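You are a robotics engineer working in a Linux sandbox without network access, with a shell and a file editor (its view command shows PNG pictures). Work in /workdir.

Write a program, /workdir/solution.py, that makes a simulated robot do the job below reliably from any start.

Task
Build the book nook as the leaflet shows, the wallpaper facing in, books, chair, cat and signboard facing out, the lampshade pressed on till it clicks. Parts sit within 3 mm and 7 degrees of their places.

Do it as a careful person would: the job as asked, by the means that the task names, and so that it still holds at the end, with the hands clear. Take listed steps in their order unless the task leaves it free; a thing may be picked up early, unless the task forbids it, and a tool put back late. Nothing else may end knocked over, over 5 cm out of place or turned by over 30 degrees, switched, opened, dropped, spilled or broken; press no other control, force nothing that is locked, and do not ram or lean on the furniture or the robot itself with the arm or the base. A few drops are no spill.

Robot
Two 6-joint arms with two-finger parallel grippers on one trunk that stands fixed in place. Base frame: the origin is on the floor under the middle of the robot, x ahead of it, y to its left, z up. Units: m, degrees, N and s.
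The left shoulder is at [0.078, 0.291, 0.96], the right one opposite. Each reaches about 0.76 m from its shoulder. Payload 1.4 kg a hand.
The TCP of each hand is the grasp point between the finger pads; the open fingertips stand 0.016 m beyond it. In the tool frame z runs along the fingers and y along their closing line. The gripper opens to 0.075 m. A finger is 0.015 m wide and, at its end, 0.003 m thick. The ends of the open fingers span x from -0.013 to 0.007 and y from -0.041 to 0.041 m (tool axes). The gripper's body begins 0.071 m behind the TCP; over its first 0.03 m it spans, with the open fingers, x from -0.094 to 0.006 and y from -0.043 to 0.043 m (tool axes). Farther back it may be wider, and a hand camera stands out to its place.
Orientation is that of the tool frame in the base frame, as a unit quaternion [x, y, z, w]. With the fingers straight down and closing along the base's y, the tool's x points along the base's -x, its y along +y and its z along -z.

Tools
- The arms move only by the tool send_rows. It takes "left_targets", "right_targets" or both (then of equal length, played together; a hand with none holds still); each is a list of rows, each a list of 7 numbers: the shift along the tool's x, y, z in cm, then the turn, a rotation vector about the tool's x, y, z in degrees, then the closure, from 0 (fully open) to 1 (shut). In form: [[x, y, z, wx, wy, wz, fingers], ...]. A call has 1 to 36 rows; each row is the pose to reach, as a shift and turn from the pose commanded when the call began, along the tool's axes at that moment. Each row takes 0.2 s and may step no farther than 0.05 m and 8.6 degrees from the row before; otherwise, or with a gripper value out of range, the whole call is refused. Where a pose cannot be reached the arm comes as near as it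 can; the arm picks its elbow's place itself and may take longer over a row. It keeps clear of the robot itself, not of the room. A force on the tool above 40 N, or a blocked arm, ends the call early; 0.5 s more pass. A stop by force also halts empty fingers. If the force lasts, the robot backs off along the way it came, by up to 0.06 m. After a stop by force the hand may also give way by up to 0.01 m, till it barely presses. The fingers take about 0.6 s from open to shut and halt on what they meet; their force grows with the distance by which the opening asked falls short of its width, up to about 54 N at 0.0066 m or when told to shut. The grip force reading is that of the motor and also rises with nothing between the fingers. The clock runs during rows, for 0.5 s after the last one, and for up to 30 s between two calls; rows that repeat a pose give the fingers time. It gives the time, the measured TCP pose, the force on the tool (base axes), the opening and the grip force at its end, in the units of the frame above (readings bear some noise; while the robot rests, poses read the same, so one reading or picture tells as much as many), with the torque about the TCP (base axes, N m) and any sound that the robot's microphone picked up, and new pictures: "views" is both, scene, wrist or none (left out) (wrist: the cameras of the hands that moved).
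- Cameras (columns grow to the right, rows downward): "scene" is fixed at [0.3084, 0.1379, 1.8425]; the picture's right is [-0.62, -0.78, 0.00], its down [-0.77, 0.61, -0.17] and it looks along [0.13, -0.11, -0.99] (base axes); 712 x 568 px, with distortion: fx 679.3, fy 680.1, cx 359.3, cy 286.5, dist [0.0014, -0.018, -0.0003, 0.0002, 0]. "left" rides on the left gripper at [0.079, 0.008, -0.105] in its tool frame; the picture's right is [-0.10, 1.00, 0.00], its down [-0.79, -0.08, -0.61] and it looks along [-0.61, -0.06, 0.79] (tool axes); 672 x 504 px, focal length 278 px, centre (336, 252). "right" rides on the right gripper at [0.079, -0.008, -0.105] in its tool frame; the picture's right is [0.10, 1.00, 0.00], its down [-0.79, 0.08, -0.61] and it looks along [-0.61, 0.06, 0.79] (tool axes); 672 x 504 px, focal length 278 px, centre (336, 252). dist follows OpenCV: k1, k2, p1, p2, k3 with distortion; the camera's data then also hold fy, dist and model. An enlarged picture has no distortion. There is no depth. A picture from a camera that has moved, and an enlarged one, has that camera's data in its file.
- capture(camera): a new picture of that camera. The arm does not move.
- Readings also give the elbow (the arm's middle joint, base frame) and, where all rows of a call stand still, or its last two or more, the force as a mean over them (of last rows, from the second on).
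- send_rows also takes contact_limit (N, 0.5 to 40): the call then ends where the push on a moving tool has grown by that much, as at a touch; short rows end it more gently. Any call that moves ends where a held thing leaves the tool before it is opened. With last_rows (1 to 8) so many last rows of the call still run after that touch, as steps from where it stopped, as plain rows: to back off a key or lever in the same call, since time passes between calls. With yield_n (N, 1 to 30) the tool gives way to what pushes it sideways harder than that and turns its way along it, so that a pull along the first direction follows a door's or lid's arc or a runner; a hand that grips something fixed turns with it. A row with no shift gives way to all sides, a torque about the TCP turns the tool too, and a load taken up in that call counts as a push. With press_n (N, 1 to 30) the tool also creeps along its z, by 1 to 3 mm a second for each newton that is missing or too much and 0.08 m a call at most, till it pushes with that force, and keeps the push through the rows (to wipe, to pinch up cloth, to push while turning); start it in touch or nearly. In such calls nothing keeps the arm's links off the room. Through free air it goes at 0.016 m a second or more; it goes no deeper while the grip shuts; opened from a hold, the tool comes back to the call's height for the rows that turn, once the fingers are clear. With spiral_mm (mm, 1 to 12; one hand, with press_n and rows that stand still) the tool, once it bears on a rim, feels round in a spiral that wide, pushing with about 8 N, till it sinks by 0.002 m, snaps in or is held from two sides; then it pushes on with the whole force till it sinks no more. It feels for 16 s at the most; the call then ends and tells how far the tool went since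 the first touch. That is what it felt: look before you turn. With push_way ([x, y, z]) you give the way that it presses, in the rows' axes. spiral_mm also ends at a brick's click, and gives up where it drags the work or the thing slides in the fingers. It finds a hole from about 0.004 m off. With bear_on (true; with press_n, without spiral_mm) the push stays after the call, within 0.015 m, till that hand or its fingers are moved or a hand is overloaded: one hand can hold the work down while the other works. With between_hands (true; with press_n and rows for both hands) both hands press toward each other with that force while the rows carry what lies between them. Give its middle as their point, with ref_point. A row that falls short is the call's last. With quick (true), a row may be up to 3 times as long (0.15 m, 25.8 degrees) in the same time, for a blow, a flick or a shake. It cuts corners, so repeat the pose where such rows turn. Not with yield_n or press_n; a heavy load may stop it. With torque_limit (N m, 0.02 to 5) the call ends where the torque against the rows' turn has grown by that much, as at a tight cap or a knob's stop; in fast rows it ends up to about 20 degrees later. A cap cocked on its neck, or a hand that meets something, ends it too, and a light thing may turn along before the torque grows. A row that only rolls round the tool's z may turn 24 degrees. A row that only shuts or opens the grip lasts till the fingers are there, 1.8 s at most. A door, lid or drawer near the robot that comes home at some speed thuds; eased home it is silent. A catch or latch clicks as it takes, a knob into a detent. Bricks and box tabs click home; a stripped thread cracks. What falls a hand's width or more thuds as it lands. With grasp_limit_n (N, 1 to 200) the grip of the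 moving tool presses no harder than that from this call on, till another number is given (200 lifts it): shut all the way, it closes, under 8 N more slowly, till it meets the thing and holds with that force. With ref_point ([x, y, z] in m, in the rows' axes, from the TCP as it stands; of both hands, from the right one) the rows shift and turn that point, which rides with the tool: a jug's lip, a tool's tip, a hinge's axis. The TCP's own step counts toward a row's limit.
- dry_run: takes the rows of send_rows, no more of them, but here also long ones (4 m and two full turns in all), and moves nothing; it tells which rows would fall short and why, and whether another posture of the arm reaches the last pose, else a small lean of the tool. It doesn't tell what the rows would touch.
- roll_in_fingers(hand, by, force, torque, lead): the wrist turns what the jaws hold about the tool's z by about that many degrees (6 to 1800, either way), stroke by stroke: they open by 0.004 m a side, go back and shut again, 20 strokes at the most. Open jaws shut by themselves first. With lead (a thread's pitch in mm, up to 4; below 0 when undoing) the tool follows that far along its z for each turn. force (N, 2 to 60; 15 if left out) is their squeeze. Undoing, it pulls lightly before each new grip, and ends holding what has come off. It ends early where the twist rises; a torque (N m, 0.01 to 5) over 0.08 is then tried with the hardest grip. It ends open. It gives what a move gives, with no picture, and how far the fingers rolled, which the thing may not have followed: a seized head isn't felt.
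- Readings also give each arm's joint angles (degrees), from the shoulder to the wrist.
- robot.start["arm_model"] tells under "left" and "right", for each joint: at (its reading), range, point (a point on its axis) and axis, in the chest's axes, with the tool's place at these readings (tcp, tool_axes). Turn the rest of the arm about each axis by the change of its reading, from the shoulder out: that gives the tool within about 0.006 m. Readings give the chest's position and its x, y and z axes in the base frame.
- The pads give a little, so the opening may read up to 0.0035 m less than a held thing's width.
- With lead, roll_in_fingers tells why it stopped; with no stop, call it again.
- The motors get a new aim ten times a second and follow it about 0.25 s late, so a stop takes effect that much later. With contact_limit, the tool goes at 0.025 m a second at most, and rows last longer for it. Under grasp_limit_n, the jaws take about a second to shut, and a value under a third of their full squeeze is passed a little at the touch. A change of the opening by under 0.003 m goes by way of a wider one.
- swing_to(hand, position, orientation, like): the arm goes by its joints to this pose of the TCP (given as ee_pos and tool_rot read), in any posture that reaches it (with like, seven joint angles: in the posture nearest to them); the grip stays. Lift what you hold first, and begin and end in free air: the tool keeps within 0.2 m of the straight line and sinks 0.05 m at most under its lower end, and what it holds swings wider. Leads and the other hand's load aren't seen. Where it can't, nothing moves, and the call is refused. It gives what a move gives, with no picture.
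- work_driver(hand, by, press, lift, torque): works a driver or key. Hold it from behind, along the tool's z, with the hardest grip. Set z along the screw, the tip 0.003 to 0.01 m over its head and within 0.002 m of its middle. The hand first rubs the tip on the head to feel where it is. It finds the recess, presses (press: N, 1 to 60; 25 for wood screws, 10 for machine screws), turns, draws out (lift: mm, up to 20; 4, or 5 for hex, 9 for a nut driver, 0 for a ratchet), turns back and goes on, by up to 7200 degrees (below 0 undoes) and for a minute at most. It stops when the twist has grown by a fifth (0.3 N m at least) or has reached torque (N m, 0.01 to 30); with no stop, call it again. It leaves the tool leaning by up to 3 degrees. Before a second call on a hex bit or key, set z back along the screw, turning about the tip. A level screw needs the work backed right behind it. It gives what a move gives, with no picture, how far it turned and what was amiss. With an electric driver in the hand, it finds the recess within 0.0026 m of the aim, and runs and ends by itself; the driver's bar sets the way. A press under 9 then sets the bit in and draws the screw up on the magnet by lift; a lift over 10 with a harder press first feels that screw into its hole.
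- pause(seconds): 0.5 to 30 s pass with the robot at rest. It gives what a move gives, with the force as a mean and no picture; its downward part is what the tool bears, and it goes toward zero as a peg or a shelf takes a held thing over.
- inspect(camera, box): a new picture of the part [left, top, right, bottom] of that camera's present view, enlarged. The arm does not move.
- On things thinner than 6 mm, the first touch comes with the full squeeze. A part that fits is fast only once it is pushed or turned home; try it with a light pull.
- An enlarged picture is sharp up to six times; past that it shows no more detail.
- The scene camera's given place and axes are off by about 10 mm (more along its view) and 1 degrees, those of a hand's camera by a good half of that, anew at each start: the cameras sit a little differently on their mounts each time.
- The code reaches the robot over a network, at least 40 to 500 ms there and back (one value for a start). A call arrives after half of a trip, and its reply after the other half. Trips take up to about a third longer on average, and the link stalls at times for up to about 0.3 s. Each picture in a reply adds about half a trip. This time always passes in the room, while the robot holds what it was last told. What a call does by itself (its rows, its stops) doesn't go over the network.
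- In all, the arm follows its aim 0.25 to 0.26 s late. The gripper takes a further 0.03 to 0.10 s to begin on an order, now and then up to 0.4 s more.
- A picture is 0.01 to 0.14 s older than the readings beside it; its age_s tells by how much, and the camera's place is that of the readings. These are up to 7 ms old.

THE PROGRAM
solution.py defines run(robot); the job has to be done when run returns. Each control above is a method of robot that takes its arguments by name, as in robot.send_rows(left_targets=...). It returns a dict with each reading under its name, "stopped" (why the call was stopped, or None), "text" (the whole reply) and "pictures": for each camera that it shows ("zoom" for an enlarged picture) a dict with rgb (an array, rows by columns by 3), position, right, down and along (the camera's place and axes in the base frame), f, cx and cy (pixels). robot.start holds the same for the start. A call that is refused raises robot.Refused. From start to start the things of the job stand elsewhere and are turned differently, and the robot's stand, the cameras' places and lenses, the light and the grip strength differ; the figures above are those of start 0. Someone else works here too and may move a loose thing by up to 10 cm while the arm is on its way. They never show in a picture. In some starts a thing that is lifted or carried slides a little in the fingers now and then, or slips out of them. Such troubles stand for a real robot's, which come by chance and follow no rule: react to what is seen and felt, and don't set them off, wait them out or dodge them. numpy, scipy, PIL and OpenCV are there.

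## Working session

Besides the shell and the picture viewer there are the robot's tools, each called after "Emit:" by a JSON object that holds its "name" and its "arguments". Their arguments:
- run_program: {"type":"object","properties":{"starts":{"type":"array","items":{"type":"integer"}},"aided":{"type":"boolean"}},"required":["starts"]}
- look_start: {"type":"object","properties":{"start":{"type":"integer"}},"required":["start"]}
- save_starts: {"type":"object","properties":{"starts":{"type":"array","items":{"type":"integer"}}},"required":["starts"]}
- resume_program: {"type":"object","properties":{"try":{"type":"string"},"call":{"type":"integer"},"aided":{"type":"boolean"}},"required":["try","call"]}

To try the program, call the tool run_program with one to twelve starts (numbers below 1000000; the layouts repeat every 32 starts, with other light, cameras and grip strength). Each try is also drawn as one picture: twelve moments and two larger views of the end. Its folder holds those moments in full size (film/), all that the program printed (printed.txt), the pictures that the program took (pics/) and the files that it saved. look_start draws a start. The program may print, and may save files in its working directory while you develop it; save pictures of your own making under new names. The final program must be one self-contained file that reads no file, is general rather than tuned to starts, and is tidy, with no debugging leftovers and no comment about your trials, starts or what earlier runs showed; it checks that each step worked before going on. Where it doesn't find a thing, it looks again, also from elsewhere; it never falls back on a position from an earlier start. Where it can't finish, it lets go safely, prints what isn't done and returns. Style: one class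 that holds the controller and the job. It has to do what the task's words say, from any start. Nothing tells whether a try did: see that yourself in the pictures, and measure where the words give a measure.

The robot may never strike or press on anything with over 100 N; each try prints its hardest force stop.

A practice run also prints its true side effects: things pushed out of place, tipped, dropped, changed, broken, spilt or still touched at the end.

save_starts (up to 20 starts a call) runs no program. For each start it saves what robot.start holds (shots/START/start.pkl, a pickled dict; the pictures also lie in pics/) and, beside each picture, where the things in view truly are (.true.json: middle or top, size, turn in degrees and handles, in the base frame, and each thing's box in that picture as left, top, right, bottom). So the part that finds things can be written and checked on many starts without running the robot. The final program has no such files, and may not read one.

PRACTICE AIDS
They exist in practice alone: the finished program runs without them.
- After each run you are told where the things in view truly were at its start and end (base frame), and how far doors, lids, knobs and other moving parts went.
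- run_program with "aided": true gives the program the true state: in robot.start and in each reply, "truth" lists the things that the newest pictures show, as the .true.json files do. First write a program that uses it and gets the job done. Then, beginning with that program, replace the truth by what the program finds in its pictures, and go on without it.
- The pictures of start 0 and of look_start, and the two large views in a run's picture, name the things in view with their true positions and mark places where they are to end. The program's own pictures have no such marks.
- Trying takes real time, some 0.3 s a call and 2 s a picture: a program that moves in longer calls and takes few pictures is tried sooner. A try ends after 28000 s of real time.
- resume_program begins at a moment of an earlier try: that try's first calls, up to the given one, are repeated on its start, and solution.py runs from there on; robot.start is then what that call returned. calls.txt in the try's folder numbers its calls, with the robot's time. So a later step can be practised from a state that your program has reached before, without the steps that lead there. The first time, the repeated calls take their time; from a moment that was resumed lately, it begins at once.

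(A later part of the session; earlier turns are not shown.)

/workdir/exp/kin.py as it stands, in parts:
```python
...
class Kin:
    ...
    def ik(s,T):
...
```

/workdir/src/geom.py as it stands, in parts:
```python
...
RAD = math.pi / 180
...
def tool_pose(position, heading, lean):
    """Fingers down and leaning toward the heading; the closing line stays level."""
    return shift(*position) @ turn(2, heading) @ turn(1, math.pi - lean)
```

```bash
cd /workdir && cat src/parts.py && cat exp/par.py && cat exp/kin.py && cat tmp/lib.py && cat tmp/b1.py && cat mk.sh
```

```text
# ---------------------------------------------------------------- the kit (mm)
GREEN_TABLE, WOOD, CHAR, PEG = (125, 150, 120), (210, 150, 85), (35, 25, 20), (190, 150, 100)
SLOT = 5.3
SLOTS = ([(x, 60, 20.8, SLOT) for x in (-40, 40)] + [(x, y, SLOT, 20.8) for x in (-75, 75) for y in (-35, 35)]
         + [(-50, -46, 16.8, SLOT), (20, -60, 12.8, SLOT), (56, -60, 12.8, SLOT)])
PEGS = [(-56, 43), (-20, 43), (56, 42), (10, 14), (30, 14), (-28, -8), (20, -28)]
def peg(x, y, z, top=7):
    return lathe([(2.5, z), (2.5, z + top - 2), (1.6, z + top)], PEG, (x, y), 12)
def floor_shape(cx=6.9, cy=-10.2, a=46, b=36, r1=4.1, r2=5.9, r3=9.5, r4=12.5, thick=12):
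    RUG = [(0, (185, 70, 58)), (r1, (245, 220, 160)), (r2, (185, 70, 58)), (r3, (85, 105, 105)), (r4, (185, 70, 58))]
    def paint(p, n):
        colour = np.tile(WOOD, (len(p), 1))
        for inset, ring in RUG:
            colour[np.hypot((p[:, 0] - cx) / (a - inset), (p[:, 1] - cy) / (b - inset)) < 1] = ring
        for x, y, w, h in SLOTS:
            colour[(np.abs(p[:, 0] - x) < w / 2) & (np.abs(p[:, 1] - y) < h / 2)] = CHAR
        colour[n[:, 2] < 0.5] = CHAR
        return colour
    lines = [rectangle(*slot) for slot in SLOTS] + [ellipse(cx, cy, a - inset, b - inset) for inset, _ in RUG]
    return Shape([box((-85, 85), (-70, 70), (-thick, 0), paint)] + [peg(x, y, 0) for x, y in PEGS], marks(lines, 2, 0, 1))
FLOOR = floor_shape()
TABLE = Body(Shape([box((0, 1100), (-700, 900), (700, 740), GREEN_TABLE, False)]), np.eye(4))
PLY, CUT = (150, 115, 70), (75, 55, 45)
BRASS, WALNUT, MAPLE, CREAM, CHINA, TEAL, CLAY, LEAF, OCHRE = ((125, 100, 25), (80, 55, 42), (190, 145, 95), (185, 160, 115), (175, 172, 165), (50, 90, 85), (105, 60, 38), (80, 120, 60), (160, 110, 35))
def peg(x, y, z, top=5.5, r=2.5, c=1.8, rt=1.4, paint=PEG):
    return lathe([(r, z), (r, z + top - c), (rt, z + top)], paint, (x, y), 16)
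def floor_shape(cx=6.9, cy=-10.2, a=46, b=36, r1=4.1, r2=5.9, r3=9.5, r4=12.5, thick=14,sw=5.3,sl=.8,top=5.5,r=2.5,c=1.8,rt=1.4,**kw):
    RUG = [(0, (185, 70, 58)), (r1, (245, 220, 160)), (r2, (185, 70, 58)), (r3, (85, 105, 105)), (r4, (185, 70, 58))]
    SLOTS = ([(x, 60, 20+sl, sw) for x in (-40, 40)] + [(x, y, sw, 20+sl) for x in (-75, 75) for y in (-35, 35)] + [(-50, -46, 16+sl, sw), (20, -60, 12+sl, sw), (56, -60, 12+sl, sw)])
    def paint(p, n):
        colour = np.tile(WOOD, (len(p), 1))
        for inset, ring in RUG:
            colour[np.hypot((p[:, 0] - cx) / (a - inset), (p[:, 1] - cy) / (b - inset)) < 1] = ring
        for x, y, w, h in SLOTS:
            colour[(np.abs(p[:, 0] - x) < w / 2) & (np.abs(p[:, 1] - y) < h / 2)] = CHAR
        colour[n[:, 2] < 0.5] = CHAR
        return colour
    lines = [rectangle(*slot) for slot in SLOTS] + [ellipse(cx, cy, a - inset, b - inset) for inset, _ in RUG]
    return Shape([box((-85, 85), (-70, 70), (-thick, 0), paint)] + [peg(x+kw.get(f'x{i}',0), y+kw.get(f'y{i}',0), 0,top,r,c,rt) for i,(x, y) in enumerate(PEGS)], marks(lines, 2, 0, 1))
def shelf(colour,pegs,w=28,d=10,h=28,ow=25.5,z0=7,z1=25.5,px=18,py=0,top=5.5):
    def paint(p,n):
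        c=np.tile(np.array(colour,float),(len(p),1)); c[(n[:,1]<-.5)&(abs(p[:,0])<ow)&(p[:,2]>z0)&(p[:,2]<z1)]=np.nan; return c
    return Shape([box((-w,w),(-d,d),(0,h),paint)]+[peg(x*px,py,h,top) for x in pegs],marks([rectangle(0,(z0+z1)/2,2*ow,z1-z0)],1,-d,-1))
def plant(r0=6.8,r1=8.3,z1=11,r2=7.5,z2=12,f0=6,fz0=12,f1=8.5,fz1=15.5,fz2=19,f3=6,fz3=22.5,f4=2.5,fz4=24):
    return Shape([lathe([(r0,0),(r1,z1),(r2,z2)],CLAY),lathe([(f0,fz0),(f1,fz1),(f1,fz2),(f3,fz3),(f4,fz4)],LEAF,sides=16)])
def stool(r0=9.5,r1=10.5,z1=12,r2=8,z2=15): return Shape([lathe([(r0,0),(r1,z1),(r2,z2)],TEAL)])
def leg(r0=10,r1=10,z1=5.5,r2=4.5,z2=9,z3=11,r4=6.5,z4=14,h=22,top=5.5):
    return Shape([lathe([(r0,0),(r1,z1),(r2,z2)],WALNUT),lathe([(r2,z2),(r2,z3)],WALNUT),lathe([(r2,z3),(r4,z4),(r4,h)],WALNUT),peg(0,0,h,top)])
def disc(r0=16.4,r1=17,h=8,top=5.2): return Shape([lathe([(r0,0),(r1,h)],MAPLE,sides=32),peg(0,0,h,top)])
def shade(r0=13.5,r1=13,z1=4,r2=9,h=20): return Shape([lathe([(r0,0),(r1,z1),(r2,h)],CREAM,sides=32)])
def lamp(r0=10,r1=10,z1=5.5,r2=4.5,z2=9,z3=30,r4=6,z4=35,z5=47,z6=52,h=60.5,top=5.5):
    return Shape([lathe([(r0,0),(r1,z1),(r2,z2)],BRASS),lathe([(r2,z2),(r2,z3)],BRASS),lathe([(r2,z3),(r4,z4),(r4,z5),(r2,z6)],BRASS),lathe([(r2,z6),(r2,h)],BRASS),peg(0,0,h,top,paint=BRASS)])
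def tube(path,r,paint):
    ball=r*unit(np.array([(x,y,z) for x in(-1,0,1) for y in(-1,0,1) for z in(-1,0,1) if x or y or z],float))
    return [Solid(np.r_[ball+(a[0],0,a[1]),ball+(b[0],0,b[1])],paint) for a,b in zip(path,path[1:])]
def teapot(r0=7,r1=8.5,z1=5,r2=8,z2=9,r3=5,z3=13.5,r4=2,h=16,hx=-12,hz0=5,hz1=11,hr=1,sx0=11,sz0=7,sx1=13,sz1=12,sr=1.3):
    return Shape([lathe([(r0,0),(r1,z1),(r2,z2),(r3,z3),(r4,h)],CHINA)]+tube([(-7,hz0-1),(hx,hz0),(hx,hz1),(-6,hz1+1)],hr,CHINA)+tube([(7,sz0-2),(sx0,sz0),(sx1,sz1)],sr,CHINA))
def cushion(xs,ys,zs,r,paint):
    a=np.radians([0,30,60,90]); way=np.unique(np.round([(math.cos(u)*math.cos(v),math.sin(u)*math.cos(v),math.sin(v)) for u in a for v in a],6),axis=0)
    return Solid(np.concatenate([(x,y,z)+r*(way-1)*(i,j,k) for x,i in zip(xs,(-1,1)) for y,j in zip(ys,(-1,1)) for z,k in zip(zs,(-1,1))]),paint)
def chair(bw=18,b0=-15,b1=15,bh=6,kw=16,k0=8,k1=16,kh=42,kz=6,a0=13,a1=19,ay0=-15,ay1=12,ah=25,az=6,sy=-15,sh=15,r=2.2):
    return Shape([box((-bw,bw),(b0,b1),(0,bh),(60,42,30)),cushion((-kw,kw),(k0,k1),(kz,kh),r,OCHRE),cushion((-a0,a0),(sy,k0+1),(az,sh),r,OCHRE)]+[cushion(sorted((s*a0,s*a1)),(ay0,ay1),(az,ah),r,OCHRE) for s in(-1,1)])
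def board(outline,t,paint): return Solid([(x,y,z) for x,z in outline for y in(-t/2,t/2)],paint)
def faces(front):
    def paint(p,n):
        c=np.tile(np.array(CUT,float),(len(p),1)); c[n[:,1]>.5]=PLY; f=n[:,1]<-.5
        c[f]=front(p[f,0],p[f,2]) if callable(front) else front; return c
    return paint
def tab(x,w,z,l,t,c=1.2):
    e=z+l-math.copysign(c,l)
    return board([(x+s*a,b) for s in(-1,1) for a,b in((w/2,z),(w/2,e),(w/2-c,z+l))],t,faces(PLY))
def printed(ground,*areas):
    def front(x,z):
        c=np.tile(np.array(ground,float),(len(x),1))
        for line,colour in areas: c[[cv2.pointPolygonTest(np.float32(line),(float(a),float(b)),False)>0 for a,b in zip(x,z)]]=colour
        return c
    return faces(front)
def wall(kind,w=62.5,h=120,t=4.5,dado=33,tx=45,tw=14,tl=8,px=0,pz=82,pw=30,ph=30,fr=1.5,bw=20,bl=9,bc=1.2):
    f=(lambda x,z,a,b:ellipse(x,z,a/2,b/2)) if kind=='clock' else rectangle
    paper,frame,inner={'clock':((125,50,42),(45,35,25),(175,175,160)),'picture':((35,70,45),(130,85,30),(130,120,95)),'window':((125,115,85),(40,30,22),(80,100,115))}[kind]
    areas=[(rectangle(0,dado/2-1,2*w+2,dado+2),(65,45,25)),(f(px,pz,pw,ph),frame),(f(px,pz,pw-2*fr,ph-2*fr),inner)]
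    S=[board(rectangle(0,h/2,2*w,h)[:4],t,printed(paper,*areas))]+[tab(s*(40 if kind=='window' else 35),bw,0,-bl,t,bc) for s in(-1,1)]
    if kind!='window': S+=[tab(s*tx,tw,h,tl,t) for s in(-1,1)]
    return Shape(S,marks([[(-w,dado),(w,dado)]]+[a for a,_ in areas[1:]],1,-t/2,-1))
def rounded(w,z0,z1,r): return [(s*(w-r+r*math.cos(a)),z+k*(r*math.sin(a)-r)) for s,z,k,A in((1,z1,1,1),(-1,z1,1,-1),(-1,z0,-1,1),(1,z0,-1,-1)) for a in np.radians([0,22.5,45,67.5,90][::A])]
def sign(w=48,h=26,r=4,t=4.5,i0=1.1,i1=2.1,tw=28,bl=9,bc=1.2):
    o=[rounded(w-i,i,h-i,r-i*.5) for i in(i0,i1)]; o=[a+a[:1] for a in o]
    return Shape([board(rounded(w,0,h,r),t,printed((38,32,42),(o[0],(130,110,70)),(o[1],(38,32,42)))),tab(0,tw,0,-bl,t,bc)],marks(o,1,-t/2,-1))
def railing(w=28,h=26,t=4.5,z0=5,z1=21,p=13,ww=8,tw=12,bl=9,bc=1.2):
    e=[-w]+[k*p+s*ww/2 for k in(-1.5,-.5,.5,1.5) for s in(-1,1)]+[w]; f=faces((125,102,65)); y=(-t/2,t/2)
    return Shape([box((-w,w),y,(0,z0),f),box((-w,w),y,(z1,h),f)]+[box(e[i:i+2],y,(z0,z1),f) for i in range(0,10,2)]+[tab(s*18,tw,0,-bl,t,bc) for s in(-1,1)])
def cat(t=4.5,x0=12,x1=13.6,z1=8,x2=13,z2=14,x3=10.5,z3=20,x4=6,z4=24.5,x5=8.3,z5=27.3,x6=9,z6=30.5,x7=8.4,z7=35,x8=3.5,z8=37.6,ex=8.2,ez=42.5,ba=5.2,bb=9,bz=8,tw=16,bl=9,bc=1.2):
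    m=lambda o:[(s*x,z) for x,z in o for s in(-1,1)]; belly=ellipse(0,bz,ba,bb); belly[:,1]=np.maximum(belly[:,1],0); f=printed((150,92,35),(belly,(150,138,112)))
    return Shape([board(m([(x0,0),(x1,z1),(x2,z2),(x3,z3),(x4,z4)]),t,f),board(m([(x4,z4),(x5,z5),(x6,z6),(x7,z7),(x8,z8)]),t,f)]+[board([(s*x7,z7),(s*ex,ez),(s*x8,z8)],t,f) for s in(-1,1)]+[tab(0,tw,0,-bl,t,bc)],marks([belly[np.r_[-10:0,1:43]]],1,-t/2,-1))
def beam(l=85,w=12,h=8,ex=75,ew=5.3,el=14.8,cw=5.3,cl=28.8):
    S=[rectangle(s*ex,0,ew,el) for s in(-1,1)]+[rectangle(0,0,cl,cw)]
    def paint(p,n):
        c=np.where(n[:,2:]>.5,(125,90,70),(60,42,32)).astype(float)
        for s in S: c[((p[:,:2]>s[0])&(p[:,:2]<s[2])).all(1)&(n[:,2]>.5)]=np.nan
        return c
    return Shape([box((-l,l),(-w,w),(0,h),paint)],marks(S,2,h,1))
def rack(l=82,w=62,h=14,ox=0,oy=0):
    return Shape([box((ox-l,ox+l),(oy-w,oy+w),(0,h),lambda p,n:np.where(n[:,2:]>.5,(215,170,115),CHAR))])
def finger(gap,t0=1.6,zt=16,x0=6.5,xb=-4,t1=5,zk=0,t2=22,t3=22,z2=-50,i1=0.1,i2=2,xf=6.5,xk=-18):
    S=[]
    for s in(-1,1):
        g=gap/2; tb=t2 if s<0 else t3
        tip=[(x,g+y,zt) for x in(xb,x0) for y in(0,t0)]; kink=[(x,g+y,zk) for x in(xk,x0) for y in(i1,t1)]; base=[(x,g+y,z2) for x in(-72,xf) for y in(i2,tb)]
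        S+=[Solid(np.array(tip+kink)*(1,s,1),(30,30,30)),Solid(np.array(kink+base)*(1,s,1),(30,30,30))]
    return Shape(S)
import time, pickle
UPPER, FORE, FORE_RISE, WRIST, HAND = 0.264, 0.245, 0.06, 0.0737, (0.044, 0, 0.1666)
class Kin:
    def __init__(s, start, side):
        m=start['arm_model'][side]; keep=[0,1,3,4,5,6]
        s.side=side
        s.sign=np.array([-1,1,1,1,-1,-1.]) if side=='left' else np.ones(6)
        s.base=np.array([0.06,0.3 if side=='left' else -0.3,0.96])
        r=np.array(m['range'])[keep]*RAD; r[4]-=math.pi/2
        s.range=np.sort(r*s.sign[:,None],axis=1)
    def angles(s,reading):
        q=np.array(reading)[[0,1,3,4,5,6]]*RAD; q[4]-=math.pi/2
        return q*s.sign
    def fk(s,a):
        T=shift(*s.base)@turn(2,a[0])@shift(0.02)@turn(1,a[1])@shift(0,0,0.264)@turn(1,a[2])@shift(-0.06,0,0.245)@turn(1,a[3])@shift(0,0,0.0737)
        return T@turn(0,a[4])@turn(2,a[5])@shift(*HAND)
    def ik(s,T):
        W=T[:3,3]-T[:3,:3]@HAND-s.base
        az=math.atan2(W[1],W[0]); R=turn(2,-az)[:3,:3]@T[:3,:3]
        b=-math.asin(np.clip(R[1,2],-1,1)); phi=math.atan2(R[0,2],R[2,2])%(2*math.pi); c=math.atan2(R[1,0],R[1,1])
        r=math.hypot(W[0],W[1])-0.02-WRIST*math.sin(phi); h=W[2]-WRIST*math.cos(phi)
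        L2=math.hypot(FORE,FORE_RISE)
        ce=(r*r+h*h-UPPER**2-L2**2)/(2*UPPER*L2)
        if abs(ce)>1: return None
        e=math.acos(ce); q2=math.atan2(r,h)-math.atan2(L2*math.sin(e),UPPER+L2*ce); q3=e+math.atan2(FORE_RISE,FORE)
        q=np.array([az,q2,q3,phi-q2-q3,b,c])
        if (q<s.range[:,0]).any() or (q>s.range[:,1]).any(): return None
        return q
def rd(r,side): return pose(Rotation.from_quat(r[side+'_tool_rot']).as_matrix(),r[side+'_ee_pos'])
SC=np.array([1e3,1e3,1e3,1/RAD,1/RAD,1/RAD])
class A(Kin):
    def __init__(s,robot,side):
        super().__init__(robot.start,side); s.robot=robot; s.r=robot.start; s.cmd=rd(s.r,side); s.cl=0.
    @property
    def T(s): return rd(s.r,s.side)
    @property
    def q(s): return s.angles(s.r[s.side+'_joint angles'])
    @property
    def F(s): return np.array(s.r[s.side+'_force'])
    def play(s,Ts,cl=None,**kw):
        if cl is not None: s.cl=cl
        for i in range(0,len(Ts),36):
            rows=[[*(to_vector(inv(s.cmd)@T)*[100,100,100,1/RAD,1/RAD,1/RAD]),s.cl] for T in Ts[i:i+36]]
            s.r=s.robot.send_rows(**{s.side+'_targets':[[float(v) for v in r] for r in rows]},**kw); s.cmd=Ts[i:i+36][-1]
            if s.r['stopped']: print('STOP',s.r['stopped'])
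        return s.r
    def line(s,T,step=0.04,cl=None,hold=0,**kw):
        v=to_vector(inv(s.cmd)@T); n=max(1,math.ceil(max(np.linalg.norm(v[:3])/step,np.linalg.norm(v[3:])/(8*RAD))))
        return s.play([blend(s.cmd,T,(i+1)/n) for i in range(n)]+[T]*hold,cl,**kw)
    def joint(s,T,**kw):
        a,b=s.ik(s.cmd),s.ik(T); assert b is not None
        if a is None: a=s.q
        n=1
        while True:
            Ts=[s.fk(a+(b-a)*i/n) for i in range(n+1)]
            v=np.array([to_vector(inv(x)@y) for x,y in zip(Ts,Ts[1:])])
            if np.linalg.norm(v[:,:3],axis=1).max()<0.04 and np.linalg.norm(v[:,3:],axis=1).max()<8*RAD: break
            n+=1
        return s.play(Ts[1:],**kw)
    def swing(s,T):
        s.r=s.robot.swing_to(hand=s.side,position=[float(v) for v in T[:3,3]],orientation=[float(v) for v in Rotation.from_matrix(T[:3,:3]).as_quat()]); s.cmd=T
        return s.r
def proj(p,X):
    d=np.asarray(X)-p['position']; z=d@p['along']
    return np.stack([p['f']*(d@p['right'])/z+p['cx'],p.get('fy',p['f'])*(d@p['down'])/z+p['cy']],-1)
def zoom(robot,cam,p,X,pad=0):
    u=proj(p,X); lo=u.min(0)-pad; hi=u.max(0)+pad; h,w=p['rgb'].shape[:2]
    box=[int(max(0,lo[0])),int(max(0,lo[1])),int(min(w,hi[0])),int(min(h,hi[1]))]
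    return robot.inspect(camera=cam,box=box)['pictures']['zoom']
def cube(c,h): return np.array(c)+np.array([[i,j,k] for i in(-1,1) for j in(-1,1) for k in(-1,1)])*h
LOG=open('log.txt','w')
def log(*a):
    LOG.write(' '.join(np.array2string(x,precision=2,suppress_small=True,max_line_width=200) if isinstance(x,np.ndarray) else str(x) for x in a)+'\n'); LOG.flush()
def fine_q(k,r):
    q0=k.angles(r[k.side+'_joint angles']); T=rd(r,k.side); e=np.array(r[k.side+'_elbow'])
    def res(q):
        F=k.fk(q); rr=0.02+UPPER*math.sin(q[1])
        el=k.base+[rr*math.cos(q[0]),rr*math.sin(q[0]),UPPER*math.cos(q[1])]
        return np.r_[(q-q0)/(0.05*RAD),(F[:3,3]-T[:3,3])/1e-4,to_vector(inv(T)@F)[3:]/(0.08*RAD),(el-e)/1e-4]
    r0=res(q0); J=np.array([(res(q0+1e-5*d)-r0)/1e-5 for d in np.eye(6)]).T
    return q0-np.linalg.lstsq(J,r0,rcond=None)[0]
import sys,pickle,time,glob,json
for f in ['geom','vision','parts']: exec(compile(open(f'/workdir/src/{f}.py').read(),f,'exec'))
exec(open('/workdir/exp/kin.py').read().split('LOG=')[0])
sys.path.insert(0,'/workdir/tmp'); from mont import mont
np.set_printoptions(precision=2,suppress=True,linewidth=170)
def overlay(view,targets,others=(),k=1):
    im=cv2.resize(view.rgb[:,:,::-1],None,fx=k,fy=k,interpolation=cv2.INTER_CUBIC) if k!=1 else view.rgb[:,:,::-1].copy()
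    im=(255*(im/255)**0.75).astype(np.uint8)
    _,px,_,_=visible_edges(view,targets,others,3000)
    for u in np.round((px+.5)*k-.5).astype(int): im[u[1],u[0]]=(255,255,0)
    return im
from scipy.optimize import least_squares
ST=pickle.load(open('/workdir/shots/0/start.pkl','rb')); KIN={s:Kin(ST,s) for s in('left','right')}
def grav(a):
    f=a[1]+a[2]; t4=0.1*math.sin(f+a[3]); t3=t4+1.6*(0.245*math.sin(f)-0.06*math.cos(f))
    return np.array([0,t3+0.69*math.sin(a[1]),t3,t4,0,0])
def kcam(side,p,q,qc,X):
    a=q+p[:6]+p[12:18]*grav(q)+p[24:30]*np.tanh((qc-q)/0.002)
    return from_vector(p[18:24])@KIN[side].fk(a)@X@from_vector(p[6:12])
def kcal(s,side):
    O=[o for o in pickle.load(open('/workdir/tmp/cal.pkl','rb'))[s] if o[0]==side]; k=KIN[side]
    def res(p):
        r=[np.linalg.solve(np.linalg.cholesky(o[7]+np.diag([.0003]*3+[.001]*3)**2),to_vector(inv(o[4])@kcam(side,p,k.ik(o[1]),k.ik(o[3]),o[5]))) for o in O]
        return np.r_[np.concatenate(r),p[:6]/(2*RAD),p[6:9]/.005,p[9:12]/(.6*RAD),p[12:18]/0.03,p[18:21]/[.001,.001,.0005],p[21:24]/[.001,.001,.01],p[24:30]/(.3*RAD)]
    return least_squares(res,np.zeros(30),x_scale=0.01).x
def nearest_on(edges,P):
    a,b=edges[:,0],edges[:,1]; d=b-a
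    t=np.clip(((P[:,None]-a)*d).sum(2)/(d*d).sum(1),0,1); Q=a+t[...,None]*d
    k=((Q-P[:,None])**2).sum(2).argmin(1); return Q[np.arange(len(P)),k]
def bundle(build,P,obs,sd=1.0,iters=((10,3),(8,2),(5,1.2),(4,.9),(4,.8)),free=None):
    """obs: dicts view, pose, spread (6, about frame), frame, others, args"""
    names=[n for n in (free or P)]; P=dict(P); P0=dict(P); n=len(names)
    for o in obs: o['v']=np.zeros(6)
    for reach,sigma in iters:
        H=np.eye(n)/sd**2; g=-np.array([P[k]-P0[k] for k in names])/sd**2; back=[]; cache={}
        for o in obs:
            key=o.get('args',())
            if key not in cache: cache[key]=(build(*key,**P),[build(*key,**dict(P,**{k:P[k]+.03})).edges for k in names])
            shape,alt=cache[key]; view=o['view']
            M=o['frame']@from_vector(o['v'])@inv(o['frame']); T=M@o['pose']; o['body']=Body(shape,T)
            pts,px,ac,col=visible_edges(view,[o['body']],o.get('others',[]),900)
            if len(pts)<20: back.append(None); continue
            off,w=edge_candidates(view,px,ac,col,reach)
            c=(pts-view.eye)@view.pose[:3,:3]; G=ac*view.f/c[:,2:]; G=np.c_[G,-(G*c[:,:2]).sum(1)/c[:,2]]@view.pose[:3,:3].T
            J=np.c_[G,np.cross(pts-(M@o['frame'])[:3,3],G)]@np.kron(np.eye(2),o['frame'][:3,:3])
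            L=apply(inv(T),pts); K=np.array([(np.clip((nearest_on(e,L)-L)/.03,-.004,.004)@T[:3,:3].T*G).sum(1) for e in alt]).T
            m=w*np.exp(-.5*(off/sigma)**2); tot=m.sum(1)+.08; W=m.sum(1)/tot*.3/sigma**2; r=(m*off).sum(1)/tot*.3/sigma**2
            o['sup']=np.minimum(m.max(1)/.25,1).mean()
            pr=np.diag(1/np.array(o['spread'])**2); A=J.T@(J*W[:,None])+pr; B=J.T@(K*W[:,None]); a=J.T@r-pr@o['v']; Ai=np.linalg.inv(A)
            H+=K.T@(K*W[:,None])-B.T@Ai@B; g+=K.T@r-B.T@Ai@a; back.append((Ai,B,a))
        d=np.linalg.solve(H,g)
        for k,x in zip(names,d): P[k]+=x
        for o,b in zip(obs,back):
            if b: o['v']=o['v']+b[0]@(b[2]-b[1]@d)
    s=np.sqrt(np.diag(np.linalg.inv(H)))
    print(', '.join(f'{k}={P[k]:.2f}'+('?' if e>.3 else '') for k,e in zip(names,s)),' sup',np.array([o.get('sup',0) for o in obs]))
    return P
def rectify(view,T,xs,ys,S=6,axes=(0,2),level=0,step=10,gam=.7):
    X,Y=np.meshgrid(np.arange(*xs,1/S),np.arange(ys[1],ys[0],-1/S)); P=np.full((*X.shape,3),float(level)); P[...,axes[0]]=X; P[...,axes[1]]=Y
    u=view.project(apply(T,P*MM)).astype(np.float32); im=cv2.remap(view.rgb[:,:,::-1],u[...,0],u[...,1],cv2.INTER_CUBIC); im=(255*(im/255)**gam).astype(np.uint8); g=im.copy()
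    for x in range(-200,200,step):
        if xs[0]<=x<xs[1]: cv2.line(g,(int((x-xs[0])*S),0),(int((x-xs[0])*S),3000),(255,0,0),1); cv2.putText(g,str(x),(int((x-xs[0])*S)+1,10),0,.35,(0,0,255))
        if ys[0]<x<=ys[1]: cv2.line(g,(0,int((ys[1]-x)*S)),(3000,int((ys[1]-x)*S)),(255,0,0),1); cv2.putText(g,str(x),(0,int((ys[1]-x)*S)-1),0,.35,(0,0,255))
    return cv2.addWeighted(im,.4,g,.6,0)
def load_views():
    out=[]
    for s in (10,5):
        D=pickle.load(open(f'/workdir/runs/006_start{s}/D.pkl','rb')); cal={a:kcal(s,a) for a in KIN}
        for k,side,T,cmd,z in D['views']:
            X=inv(T)@View(z).given; q=KIN[side].ik(T); qc=KIN[side].ik(cmd)
            if q is not None: out.append((s,k,z,kcam(side,cal[side],q,qc,X),D['P'][k][0],D['truth'].get(k,{}).get('yaw',0)))
    return out
exec(open('tmp/lib.py').read()); exec(open('exp/par.py').read())
import inspect
defaults=lambda f,**k:dict({n:p.default for n,p in inspect.signature(f).parameters.items() if p.default is not p.empty},**k)
V=pickle.load(open('tmp/V.pkl','rb'))
def observe(name,shape,args=(),z=.74,starts=(10,5),sd=(4,4,2),others=[TABLE],at=None,yawsd=2,pick=None):
    obs=[]
    for s,k,pic,cam,c,yaw in V:
        if k==name and s in starts:
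            view=View(pic,cam); T=upright(c[0],c[1],z,yaw*RAD) if at is None else at[s]
            f=Fit([Body(shape,T)],[(view,[])],T,[sd[0]*MM,sd[1]*MM,sd[2]*MM,.003,.003,yawsd*RAD]).search(int(min(110,.012*view.f[0]/np.linalg.norm(c-view.eye))))
            T=f.motion@T
            if f.support>.3: obs.append(dict(view=view,pose=T,frame=T,spread=[.0015]*3+[.004,.004,yawsd*RAD],args=args))
    return obs
def show(obs,n=3):
    out=[]
    for o in obs[:n]:
        im=overlay(o['view'],[o['body']]); u=o['view'].project(apply(o['body'].pose,o['body'].shape.corners)); c=(u.min(0)+u.max(0))/2; r=max(u.max(0)-u.min(0))*.5
        if r<170: im=overlay(o['view'],[o['body']],k=2); c=c*2; r*=2
        out.append(cv2.resize(cv2.getRectSubPix(im,(int(2*r),int(2*r)),tuple(map(float,c)))[::-1,::-1],(380,380),interpolation=cv2.INTER_AREA))
    return out
if __name__=='__main__':
    ims=[]
    for name,f in [('pot plant',plant),('footstool',stool),('table leg',leg),('table disc',disc),('shade',shade),('lamp stand',lamp),('teapot',teapot),('armchair',chair)]:
        obs=observe(name,f(),yawsd=2 if f in(teapot,chair) else .01); print(name,end=': '); bundle(f,defaults(f),obs); ims+=show(obs,6 if f is chair else 2)
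    mont(ims,'tmp/a.png',5)
#!/bin/bash
cat src/geom.py exp/kin.py exp/$1.py > solution.py; date
```

View /workdir/start0/pics/000_scene.png

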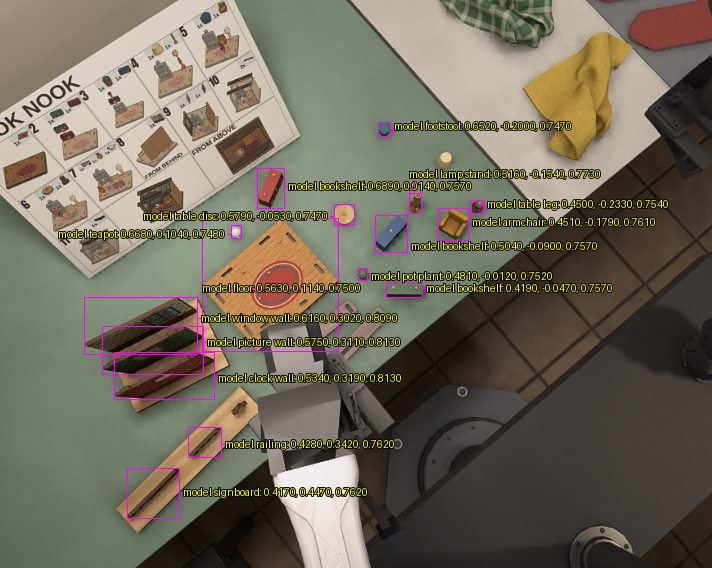

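View /workdir/tmp/leaf.png

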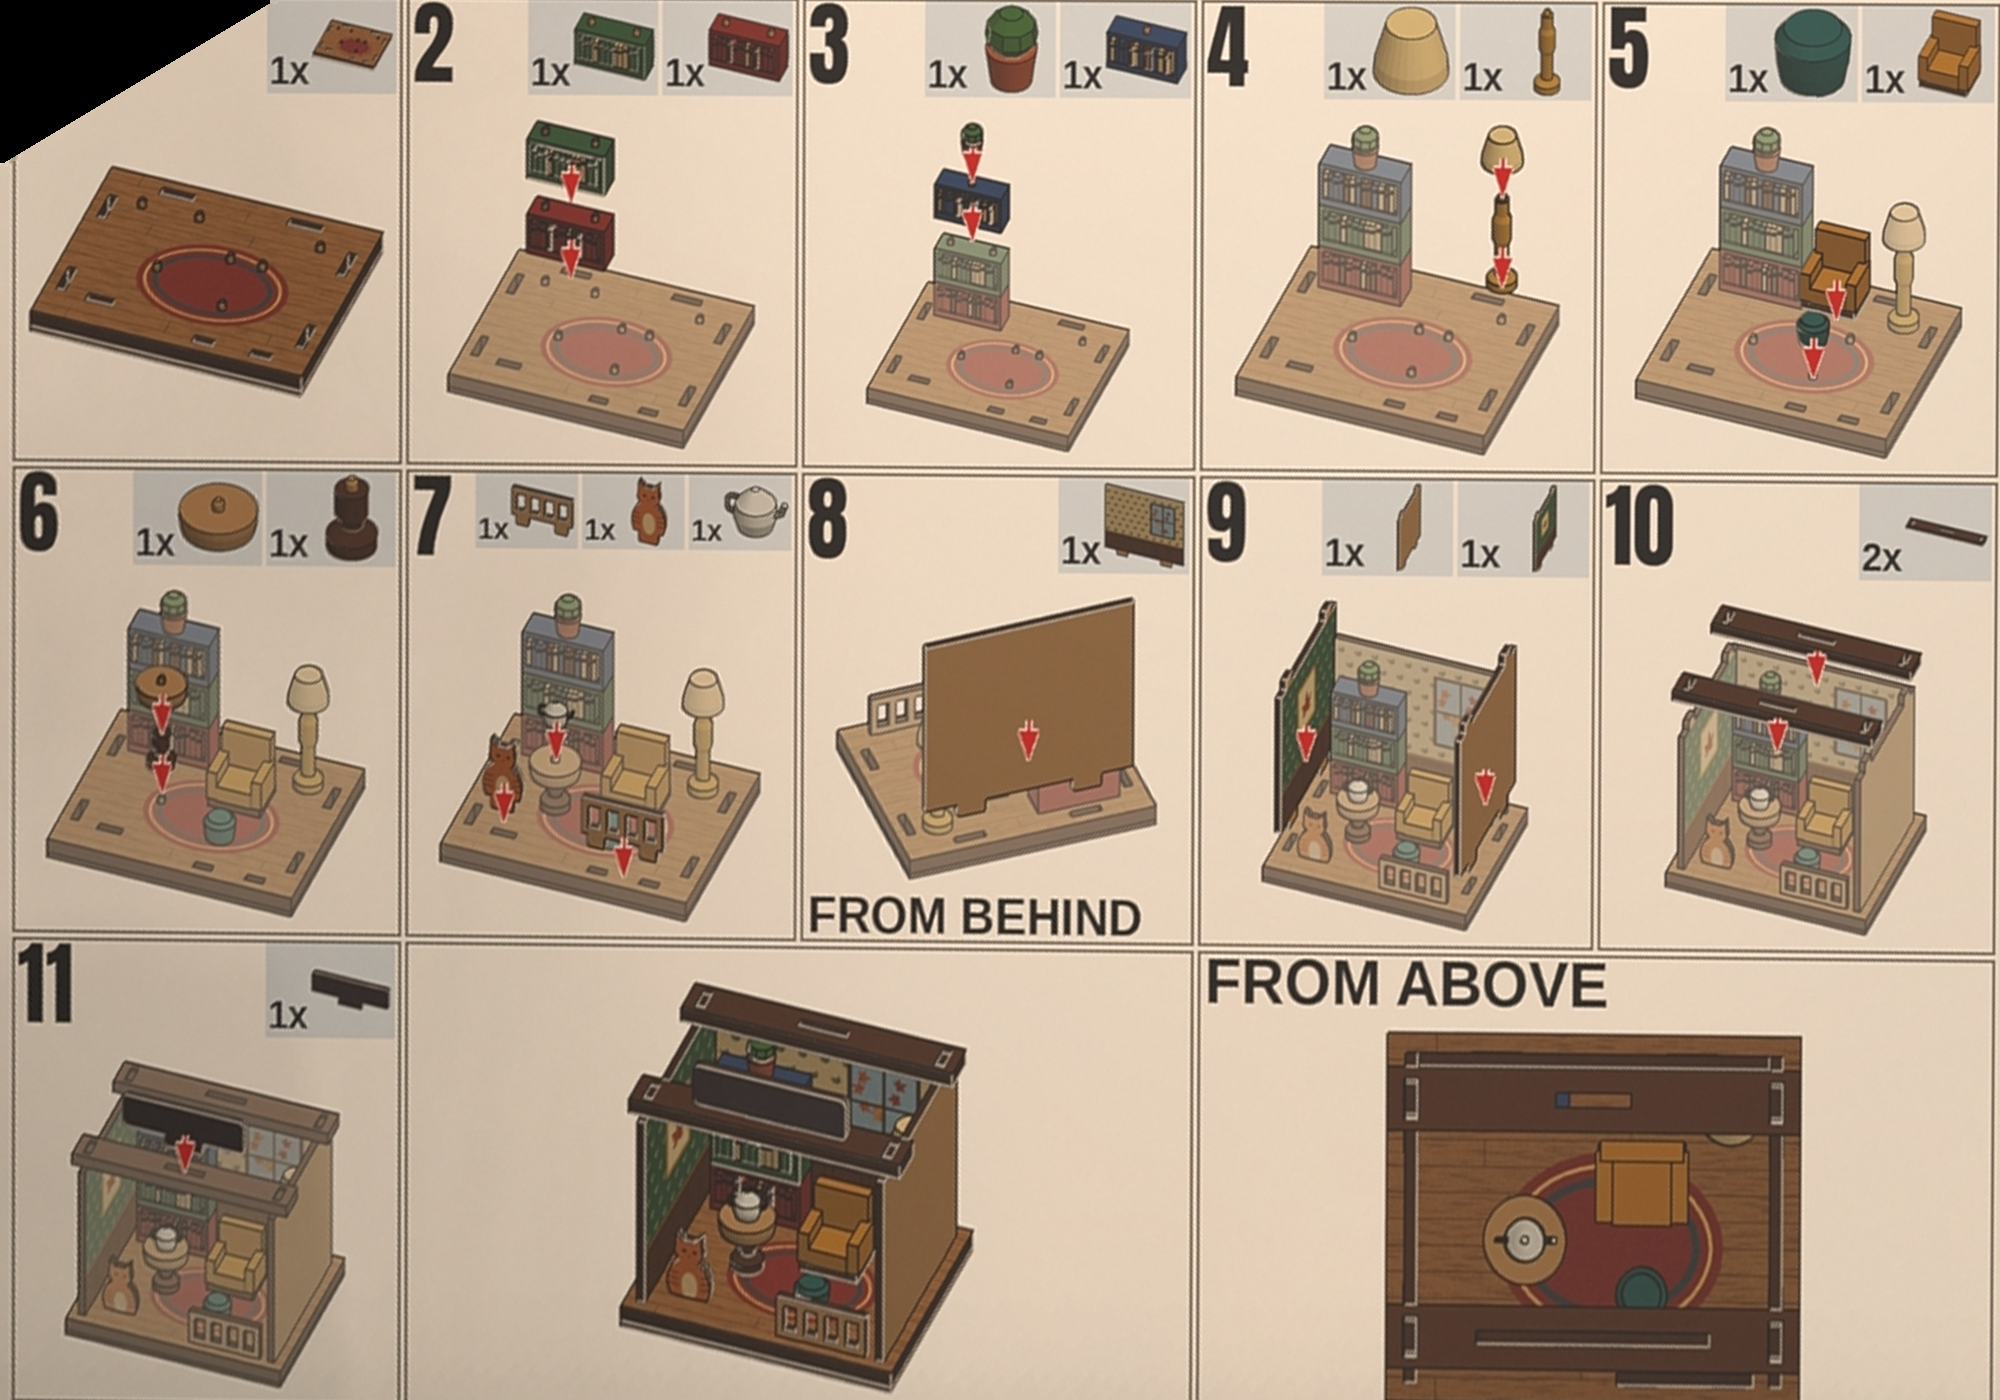

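```bash
cd /workdir && ls shots/0 shots/0/* && python3 -c "
import json,glob
for f in sorted(glob.glob('shots/0/pics/*scene*.true.json')):
    d=json.load(open(f))
    for t in (d if isinstance(d,list) else d.get('things',d)): print(t)
"; cat exp/e4.py; cat tmp/mont.py
```

```text
shots/0/start.pkl

shots/0:
pics
start.pkl

shots/0/pics:
000_left.json
000_left.png
000_left.true.json
000_right.json
000_right.png
000_right.true.json
000_scene.json
000_scene.png
000_scene.true.json
{'name': 'model floor', 'centre': [0.563, 0.114, 0.75], 'size': [0.17, 0.14, 0.02], 'yaw': -87.0, 'tilt': 0, 'foot_top_z': [0.74, 0.759], 'box': [202, 218, 338, 351]}
{'name': 'model bookshelf', 'centre': [0.689, 0.014, 0.757], 'size': [0.056, 0.02, 0.034], 'yaw': -61.0, 'tilt': 0, 'foot_top_z': [0.74, 0.774], 'box': [257, 168, 284, 208]}
{'name': 'model bookshelf', 'centre': [0.419, -0.047, 0.757], 'size': [0.056, 0.02, 0.034], 'yaw': 50.0, 'tilt': 0, 'foot_top_z': [0.74, 0.774], 'box': [386, 282, 422, 297]}
{'name': 'model bookshelf', 'centre': [0.504, -0.09, 0.757], 'size': [0.056, 0.02, 0.034], 'yaw': -81.0, 'tilt': 0, 'foot_top_z': [0.74, 0.774], 'box': [375, 215, 407, 252]}
{'name': 'model armchair', 'centre': [0.451, -0.179, 0.761], 'size': [0.038, 0.032, 0.042], 'yaw': -162.0, 'tilt': 0, 'foot_top_z': [0.74, 0.782], 'box': [438, 208, 468, 240]}
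{'name': 'model pot plant', 'centre': [0.481, -0.012, 0.752], 'size': [0.018, 0.018, 0.024], 'yaw': -46.0, 'tilt': 0, 'foot_top_z': [0.74, 0.764], 'box': [358, 268, 367, 280]}
{'name': 'model lamp stand', 'centre': [0.516, -0.154, 0.773], 'size': [0.02, 0.02, 0.066], 'yaw': 97.0, 'tilt': 0, 'foot_top_z': [0.74, 0.806], 'box': [409, 193, 421, 213]}
{'name': 'model footstool', 'centre': [0.652, -0.2, 0.747], 'size': [0.021, 0.021, 0.015], 'yaw': 1.0, 'tilt': 0, 'foot_top_z': [0.74, 0.755], 'box': [378, 122, 390, 136]}
{'name': 'model table leg', 'centre': [0.45, -0.233, 0.754], 'size': [0.02, 0.02, 0.028], 'yaw': 36.0, 'tilt': 0, 'foot_top_z': [0.74, 0.768], 'box': [471, 200, 483, 213]}
{'name': 'model table disc', 'centre': [0.579, -0.053, 0.747], 'size': [0.034, 0.034, 0.013], 'yaw': -41.0, 'tilt': 0, 'foot_top_z': [0.74, 0.753], 'box': [334, 204, 354, 225]}
{'name': 'model teapot', 'centre': [0.668, 0.104, 0.748], 'size': [0.017, 0.017, 0.016], 'yaw': 168.0, 'tilt': 0, 'foot_top_z': [0.74, 0.756], 'box': [231, 225, 241, 238]}
{'name': 'model window wall', 'centre': [0.616, 0.302, 0.809], 'size': [0.144, 0.005, 0.129], 'yaw': -102.0, 'tilt': 0, 'foot_top_z': [0.745, 0.874], 'box': [84, 297, 197, 354]}
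{'name': 'model picture wall', 'centre': [0.575, 0.311, 0.813], 'size': [0.125, 0.005, 0.137], 'yaw': -102.0, 'tilt': 0, 'foot_top_z': [0.745, 0.882], 'box': [102, 326, 203, 374]}
{'name': 'model clock wall', 'centre': [0.534, 0.319, 0.813], 'size': [0.125, 0.005, 0.137], 'yaw': -102.0, 'tilt': 0, 'foot_top_z': [0.745, 0.882], 'box': [114, 352, 214, 399]}
{'name': 'model signboard', 'centre': [0.417, 0.447, 0.762], 'size': [0.096, 0.005, 0.035], 'yaw': -84.0, 'tilt': 0, 'foot_top_z': [0.745, 0.78], 'box': [127, 468, 179, 518]}
{'name': 'model railing', 'centre': [0.428, 0.342, 0.762], 'size': [0.056, 0.005, 0.035], 'yaw': -84.0, 'tilt': 0, 'foot_top_z': [0.745, 0.78], 'box': [188, 427, 221, 457]}
def run(robot):
    L=A(robot,'left'); D=[]
    c=np.array(robot.start['truth'][0]['centre'])
    az=math.atan2(c[1]-.3,c[0]-.06)
    T0=tool_pose(c+[0.01,0,0.075],az,25*RAD)
    L.swing(tool_pose(c+[-0.05,0,0.2],az,25*RAD)); L.line(T0,hold=2)
    q0=L.ik(T0)
    def rec(tag,pic=False):
        p=robot.inspect(camera='left',box=[200,10,470,210])['pictures']['zoom'] if pic else None
        D.append((tag,L.ik(L.cmd),fine_q(L,L.r),L.F,p,L.r['clock']))
        pickle.dump(D,open('D.pkl','wb')) if tag[0]!='j' else None
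    rec('init',True)
    for j,st in [(0,.06),(1,.06),(2,.1),(3,.15),(4,.15),(5,.2)]:
        q=q0.copy()
        for i,d in enumerate([1]*10+[-1]*16+[1]*6):
            q[j]+=d*st*RAD; L.play([L.fk(q)]); rec(f'j{j}',j==0 and i>3 and i<28)
    rng=np.random.default_rng(0)
    amp=np.array([.45,.5,-.8,1,1,1])*RAD
    for name,pat in [('none',[0]),('d1',[1,-.85,.7,-.6,.5,-.4,.3,-.2,.1,0]),('d2',np.repeat([1,-.8,.65,-.5,.4,-.3,.2,-.1,0],2)),('d3',np.r_[.8*np.linspace(1,0,16)*(-1)**np.arange(16)]),('d4',np.r_[1.0*np.linspace(1,0,30)*(-1)**np.arange(30)])]:
        for i in range(10):
            q=L.ik(shift(*rng.uniform(-.003,.003,3))@T0)
            L.play([L.fk(q+a*amp) for a in pat]); rec(name,name in('d1','d4'))
    pickle.dump(D,open('D.pkl','wb'))
import sys, cv2, numpy as np
def mont(files, out, cols=3, scale=1.0, label=True):
    ims=[]
    for f in files:
        im=cv2.imread(f) if isinstance(f,str) else f
        if scale!=1: im=cv2.resize(im,None,fx=scale,fy=scale,interpolation=cv2.INTER_AREA)
        im=im.copy()
        if label and isinstance(f,str): cv2.putText(im,f.split('/')[-1][:-4],(5,16),0,0.5,(0,255,255),1)
        ims.append(im)
    h=max(i.shape[0] for i in ims); w=max(i.shape[1] for i in ims)
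    cols=min(cols,len(ims)); rows=-(-len(ims)//cols)
    o=np.zeros((rows*h,cols*w,3),np.uint8)
    for k,i in enumerate(ims): o[k//cols*h:k//cols*h+i.shape[0],k%cols*w:k%cols*w+i.shape[1]]=i
    cv2.imwrite(out,o)
if __name__=='__main__':
    mont(sys.argv[3:],'/workdir/tmp/a.png',int(sys.argv[1]),float(sys.argv[2]))
```

```bash
cd /workdir && cat > tmp/r2.py <<'EOF'
exec(open('tmp/lib.py').read())
k=KIN['left']; print(k.range/RAD)
# max normal distance for closing line along x
for z in (0.86,0.84):
  for h in (-90,90):
    out=[]
    for lean in range(-30,101,10):
        best=(0,0)
        for x in np.arange(.68,.4,-.005):
            ys=[y for y in np.arange(-.3,.9,.01) if k.ik(tool_pose((x,y,z),h*RAD,lean*RAD)) is not None]
            if len(ys)>4: best=(x-.06,ys[0]-.3,ys[-1]-.3); break
        out.append(f'{lean}:'+'/'.join(f'{b:.2f}' for b in best))
    print(z,h,' '.join(out))
for s in range(12):
    d=json.load(open(f'shots/{s}/pics/000_scene.true.json'))
    d=d if isinstance(d,list) else d['things']
    for t in d:
        if 'window' in t['name'] or 'floor' in t['name']:
            c=np.array(t['centre'][:2])-(.06,.3); a=t['yaw']*RAD
            print(s,t['name'],t['centre'],t['yaw'],'normal %.3f along %.3f'%(c@(-math.sin(a),math.cos(a)),c@(math.cos(a),math.sin(a))),end=' | ')
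    print()
EOF
python3 tmp/r2.py
```

```text
[[-173.  148.]
 [ -88.  118.]
 [   2.  175.]
 [ -88.   88.]
 [ -88.   88.]
 [-118.  118.]]
0.86 -90 -30:0.52/0.10/0.22 -20:0.52/0.07/0.18 -10:0.51/0.03/0.15 0:0.51/-0.03/0.11 10:0.51/-0.06/0.05 20:0.51/-0.12/0.01 30:0.51/-0.14/-0.05 40:0.52/-0.19/-0.08 50:0.52/-0.25/-0.11 60:0.54/-0.26/-0.21 70:0.55/-0.30/-0.24 80:0.57/-0.32/-0.24 90:0.60/-0.25/-0.19 100:0.56/-0.33/-0.27
0.86 90 -30:0.52/-0.22/-0.10 -20:0.52/-0.18/-0.07 -10:0.51/-0.15/-0.03 0:0.51/-0.11/0.03 10:0.51/-0.05/0.06 20:0.51/-0.01/0.12 30:0.51/0.05/0.14 40:0.52/0.08/0.19 50:0.52/0.11/0.25 60:0.54/0.21/0.26 70:0.55/0.24/0.30 80:0.57/0.24/0.32 90:0.60/0.19/0.25 100:0.56/0.27/0.33
0.84 -90 -30:0.53/0.12/0.21 -20:0.52/0.07/0.18 -10:0.52/0.02/0.15 0:0.52/0.01/0.08 10:0.52/-0.02/0.02 20:0.52/-0.08/-0.02 30:0.52/-0.15/-0.03 40:0.52/-0.19/-0.08 50:0.53/-0.25/-0.12 60:0.54/-0.29/-0.18 70:0.55/-0.31/-0.22 80:0.57/-0.32/-0.24 90:0.60/-0.23/-0.19 100:0.55/-0.33/-0.28
0.84 90 -30:0.53/-0.21/-0.12 -20:0.52/-0.18/-0.07 -10:0.52/-0.15/-0.02 0:0.52/-0.08/-0.01 10:0.52/-0.02/0.02 20:0.52/0.02/0.08 30:0.52/0.03/0.15 40:0.52/0.08/0.19 50:0.53/0.12/0.25 60:0.54/0.18/0.29 70:0.55/0.22/0.31 80:0.57/0.24/0.32 90:0.60/0.19/0.23 100:0.55/0.28/0.33
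0 model floor [0.563, 0.114, 0.75] -87.0 normal 0.493 along 0.212 | 0 model window wall [0.616, 0.302, 0.809] -102.0 normal 0.543 along -0.118 | 
1 model floor [0.587, -0.024, 0.75] -175.0 normal 0.369 along -0.497 | 1 model window wall [0.659, 0.217, 0.809] -92.0 normal 0.602 along 0.062 | 
2 model floor [0.553, 0.094, 0.75] -90.0 normal 0.493 along 0.206 | 2 model window wall [0.661, 0.318, 0.809] -71.0 normal 0.574 along 0.179 | 
3 model floor [0.477, 0.1, 0.75] -179.0 normal 0.207 along -0.413 | 3 model window wall [0.518, 0.323, 0.809] -78.0 normal 0.453 along 0.073 | 
4 model floor [0.509, 0.075, 0.75] 109.0 normal -0.351 along -0.359 | 4 model window wall [0.544, 0.304, 0.809] -74.0 normal 0.466 along 0.130 | 
5 model floor [0.51, 0.029, 0.75] -89.0 normal 0.445 along 0.279 | 5 model window wall [0.561, 0.259, 0.809] -73.0 normal 0.467 along 0.186 | 
6 model floor [0.569, 0.15, 0.75] -101.0 normal 0.528 along 0.050 | 6 model window wall [0.612, 0.435, 0.809] -65.0 normal 0.557 along 0.111 | 
7 model floor [0.547, 0.035, 0.75] -69.0 normal 0.360 along 0.422 | 7 model window wall [0.536, 0.253, 0.809] -83.0 normal 0.467 along 0.105 | 
8 model floor [0.555, 0.121, 0.75] -93.0 normal 0.504 along 0.153 | 8 model window wall [0.579, 0.371, 0.809] -88.0 normal 0.521 along -0.053 | 
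9 model floor [0.508, 0.041, 0.75] -87.0 normal 0.434 along 0.282 | 9 model window wall [0.53, 0.249, 0.809] -89.0 normal 0.469 along 0.059 | 
10 model floor [0.51, 0.015, 0.75] -90.0 normal 0.450 along 0.285 | 10 model window wall [0.605, 0.235, 0.809] -94.0 normal 0.548 along 0.027 | 
11 model floor [0.553, 0.11, 0.75] -91.0 normal 0.496 along 0.181 | 11 model window wall [0.582, 0.301, 0.809] -95.0 normal 0.520 along -0.046 | 
```

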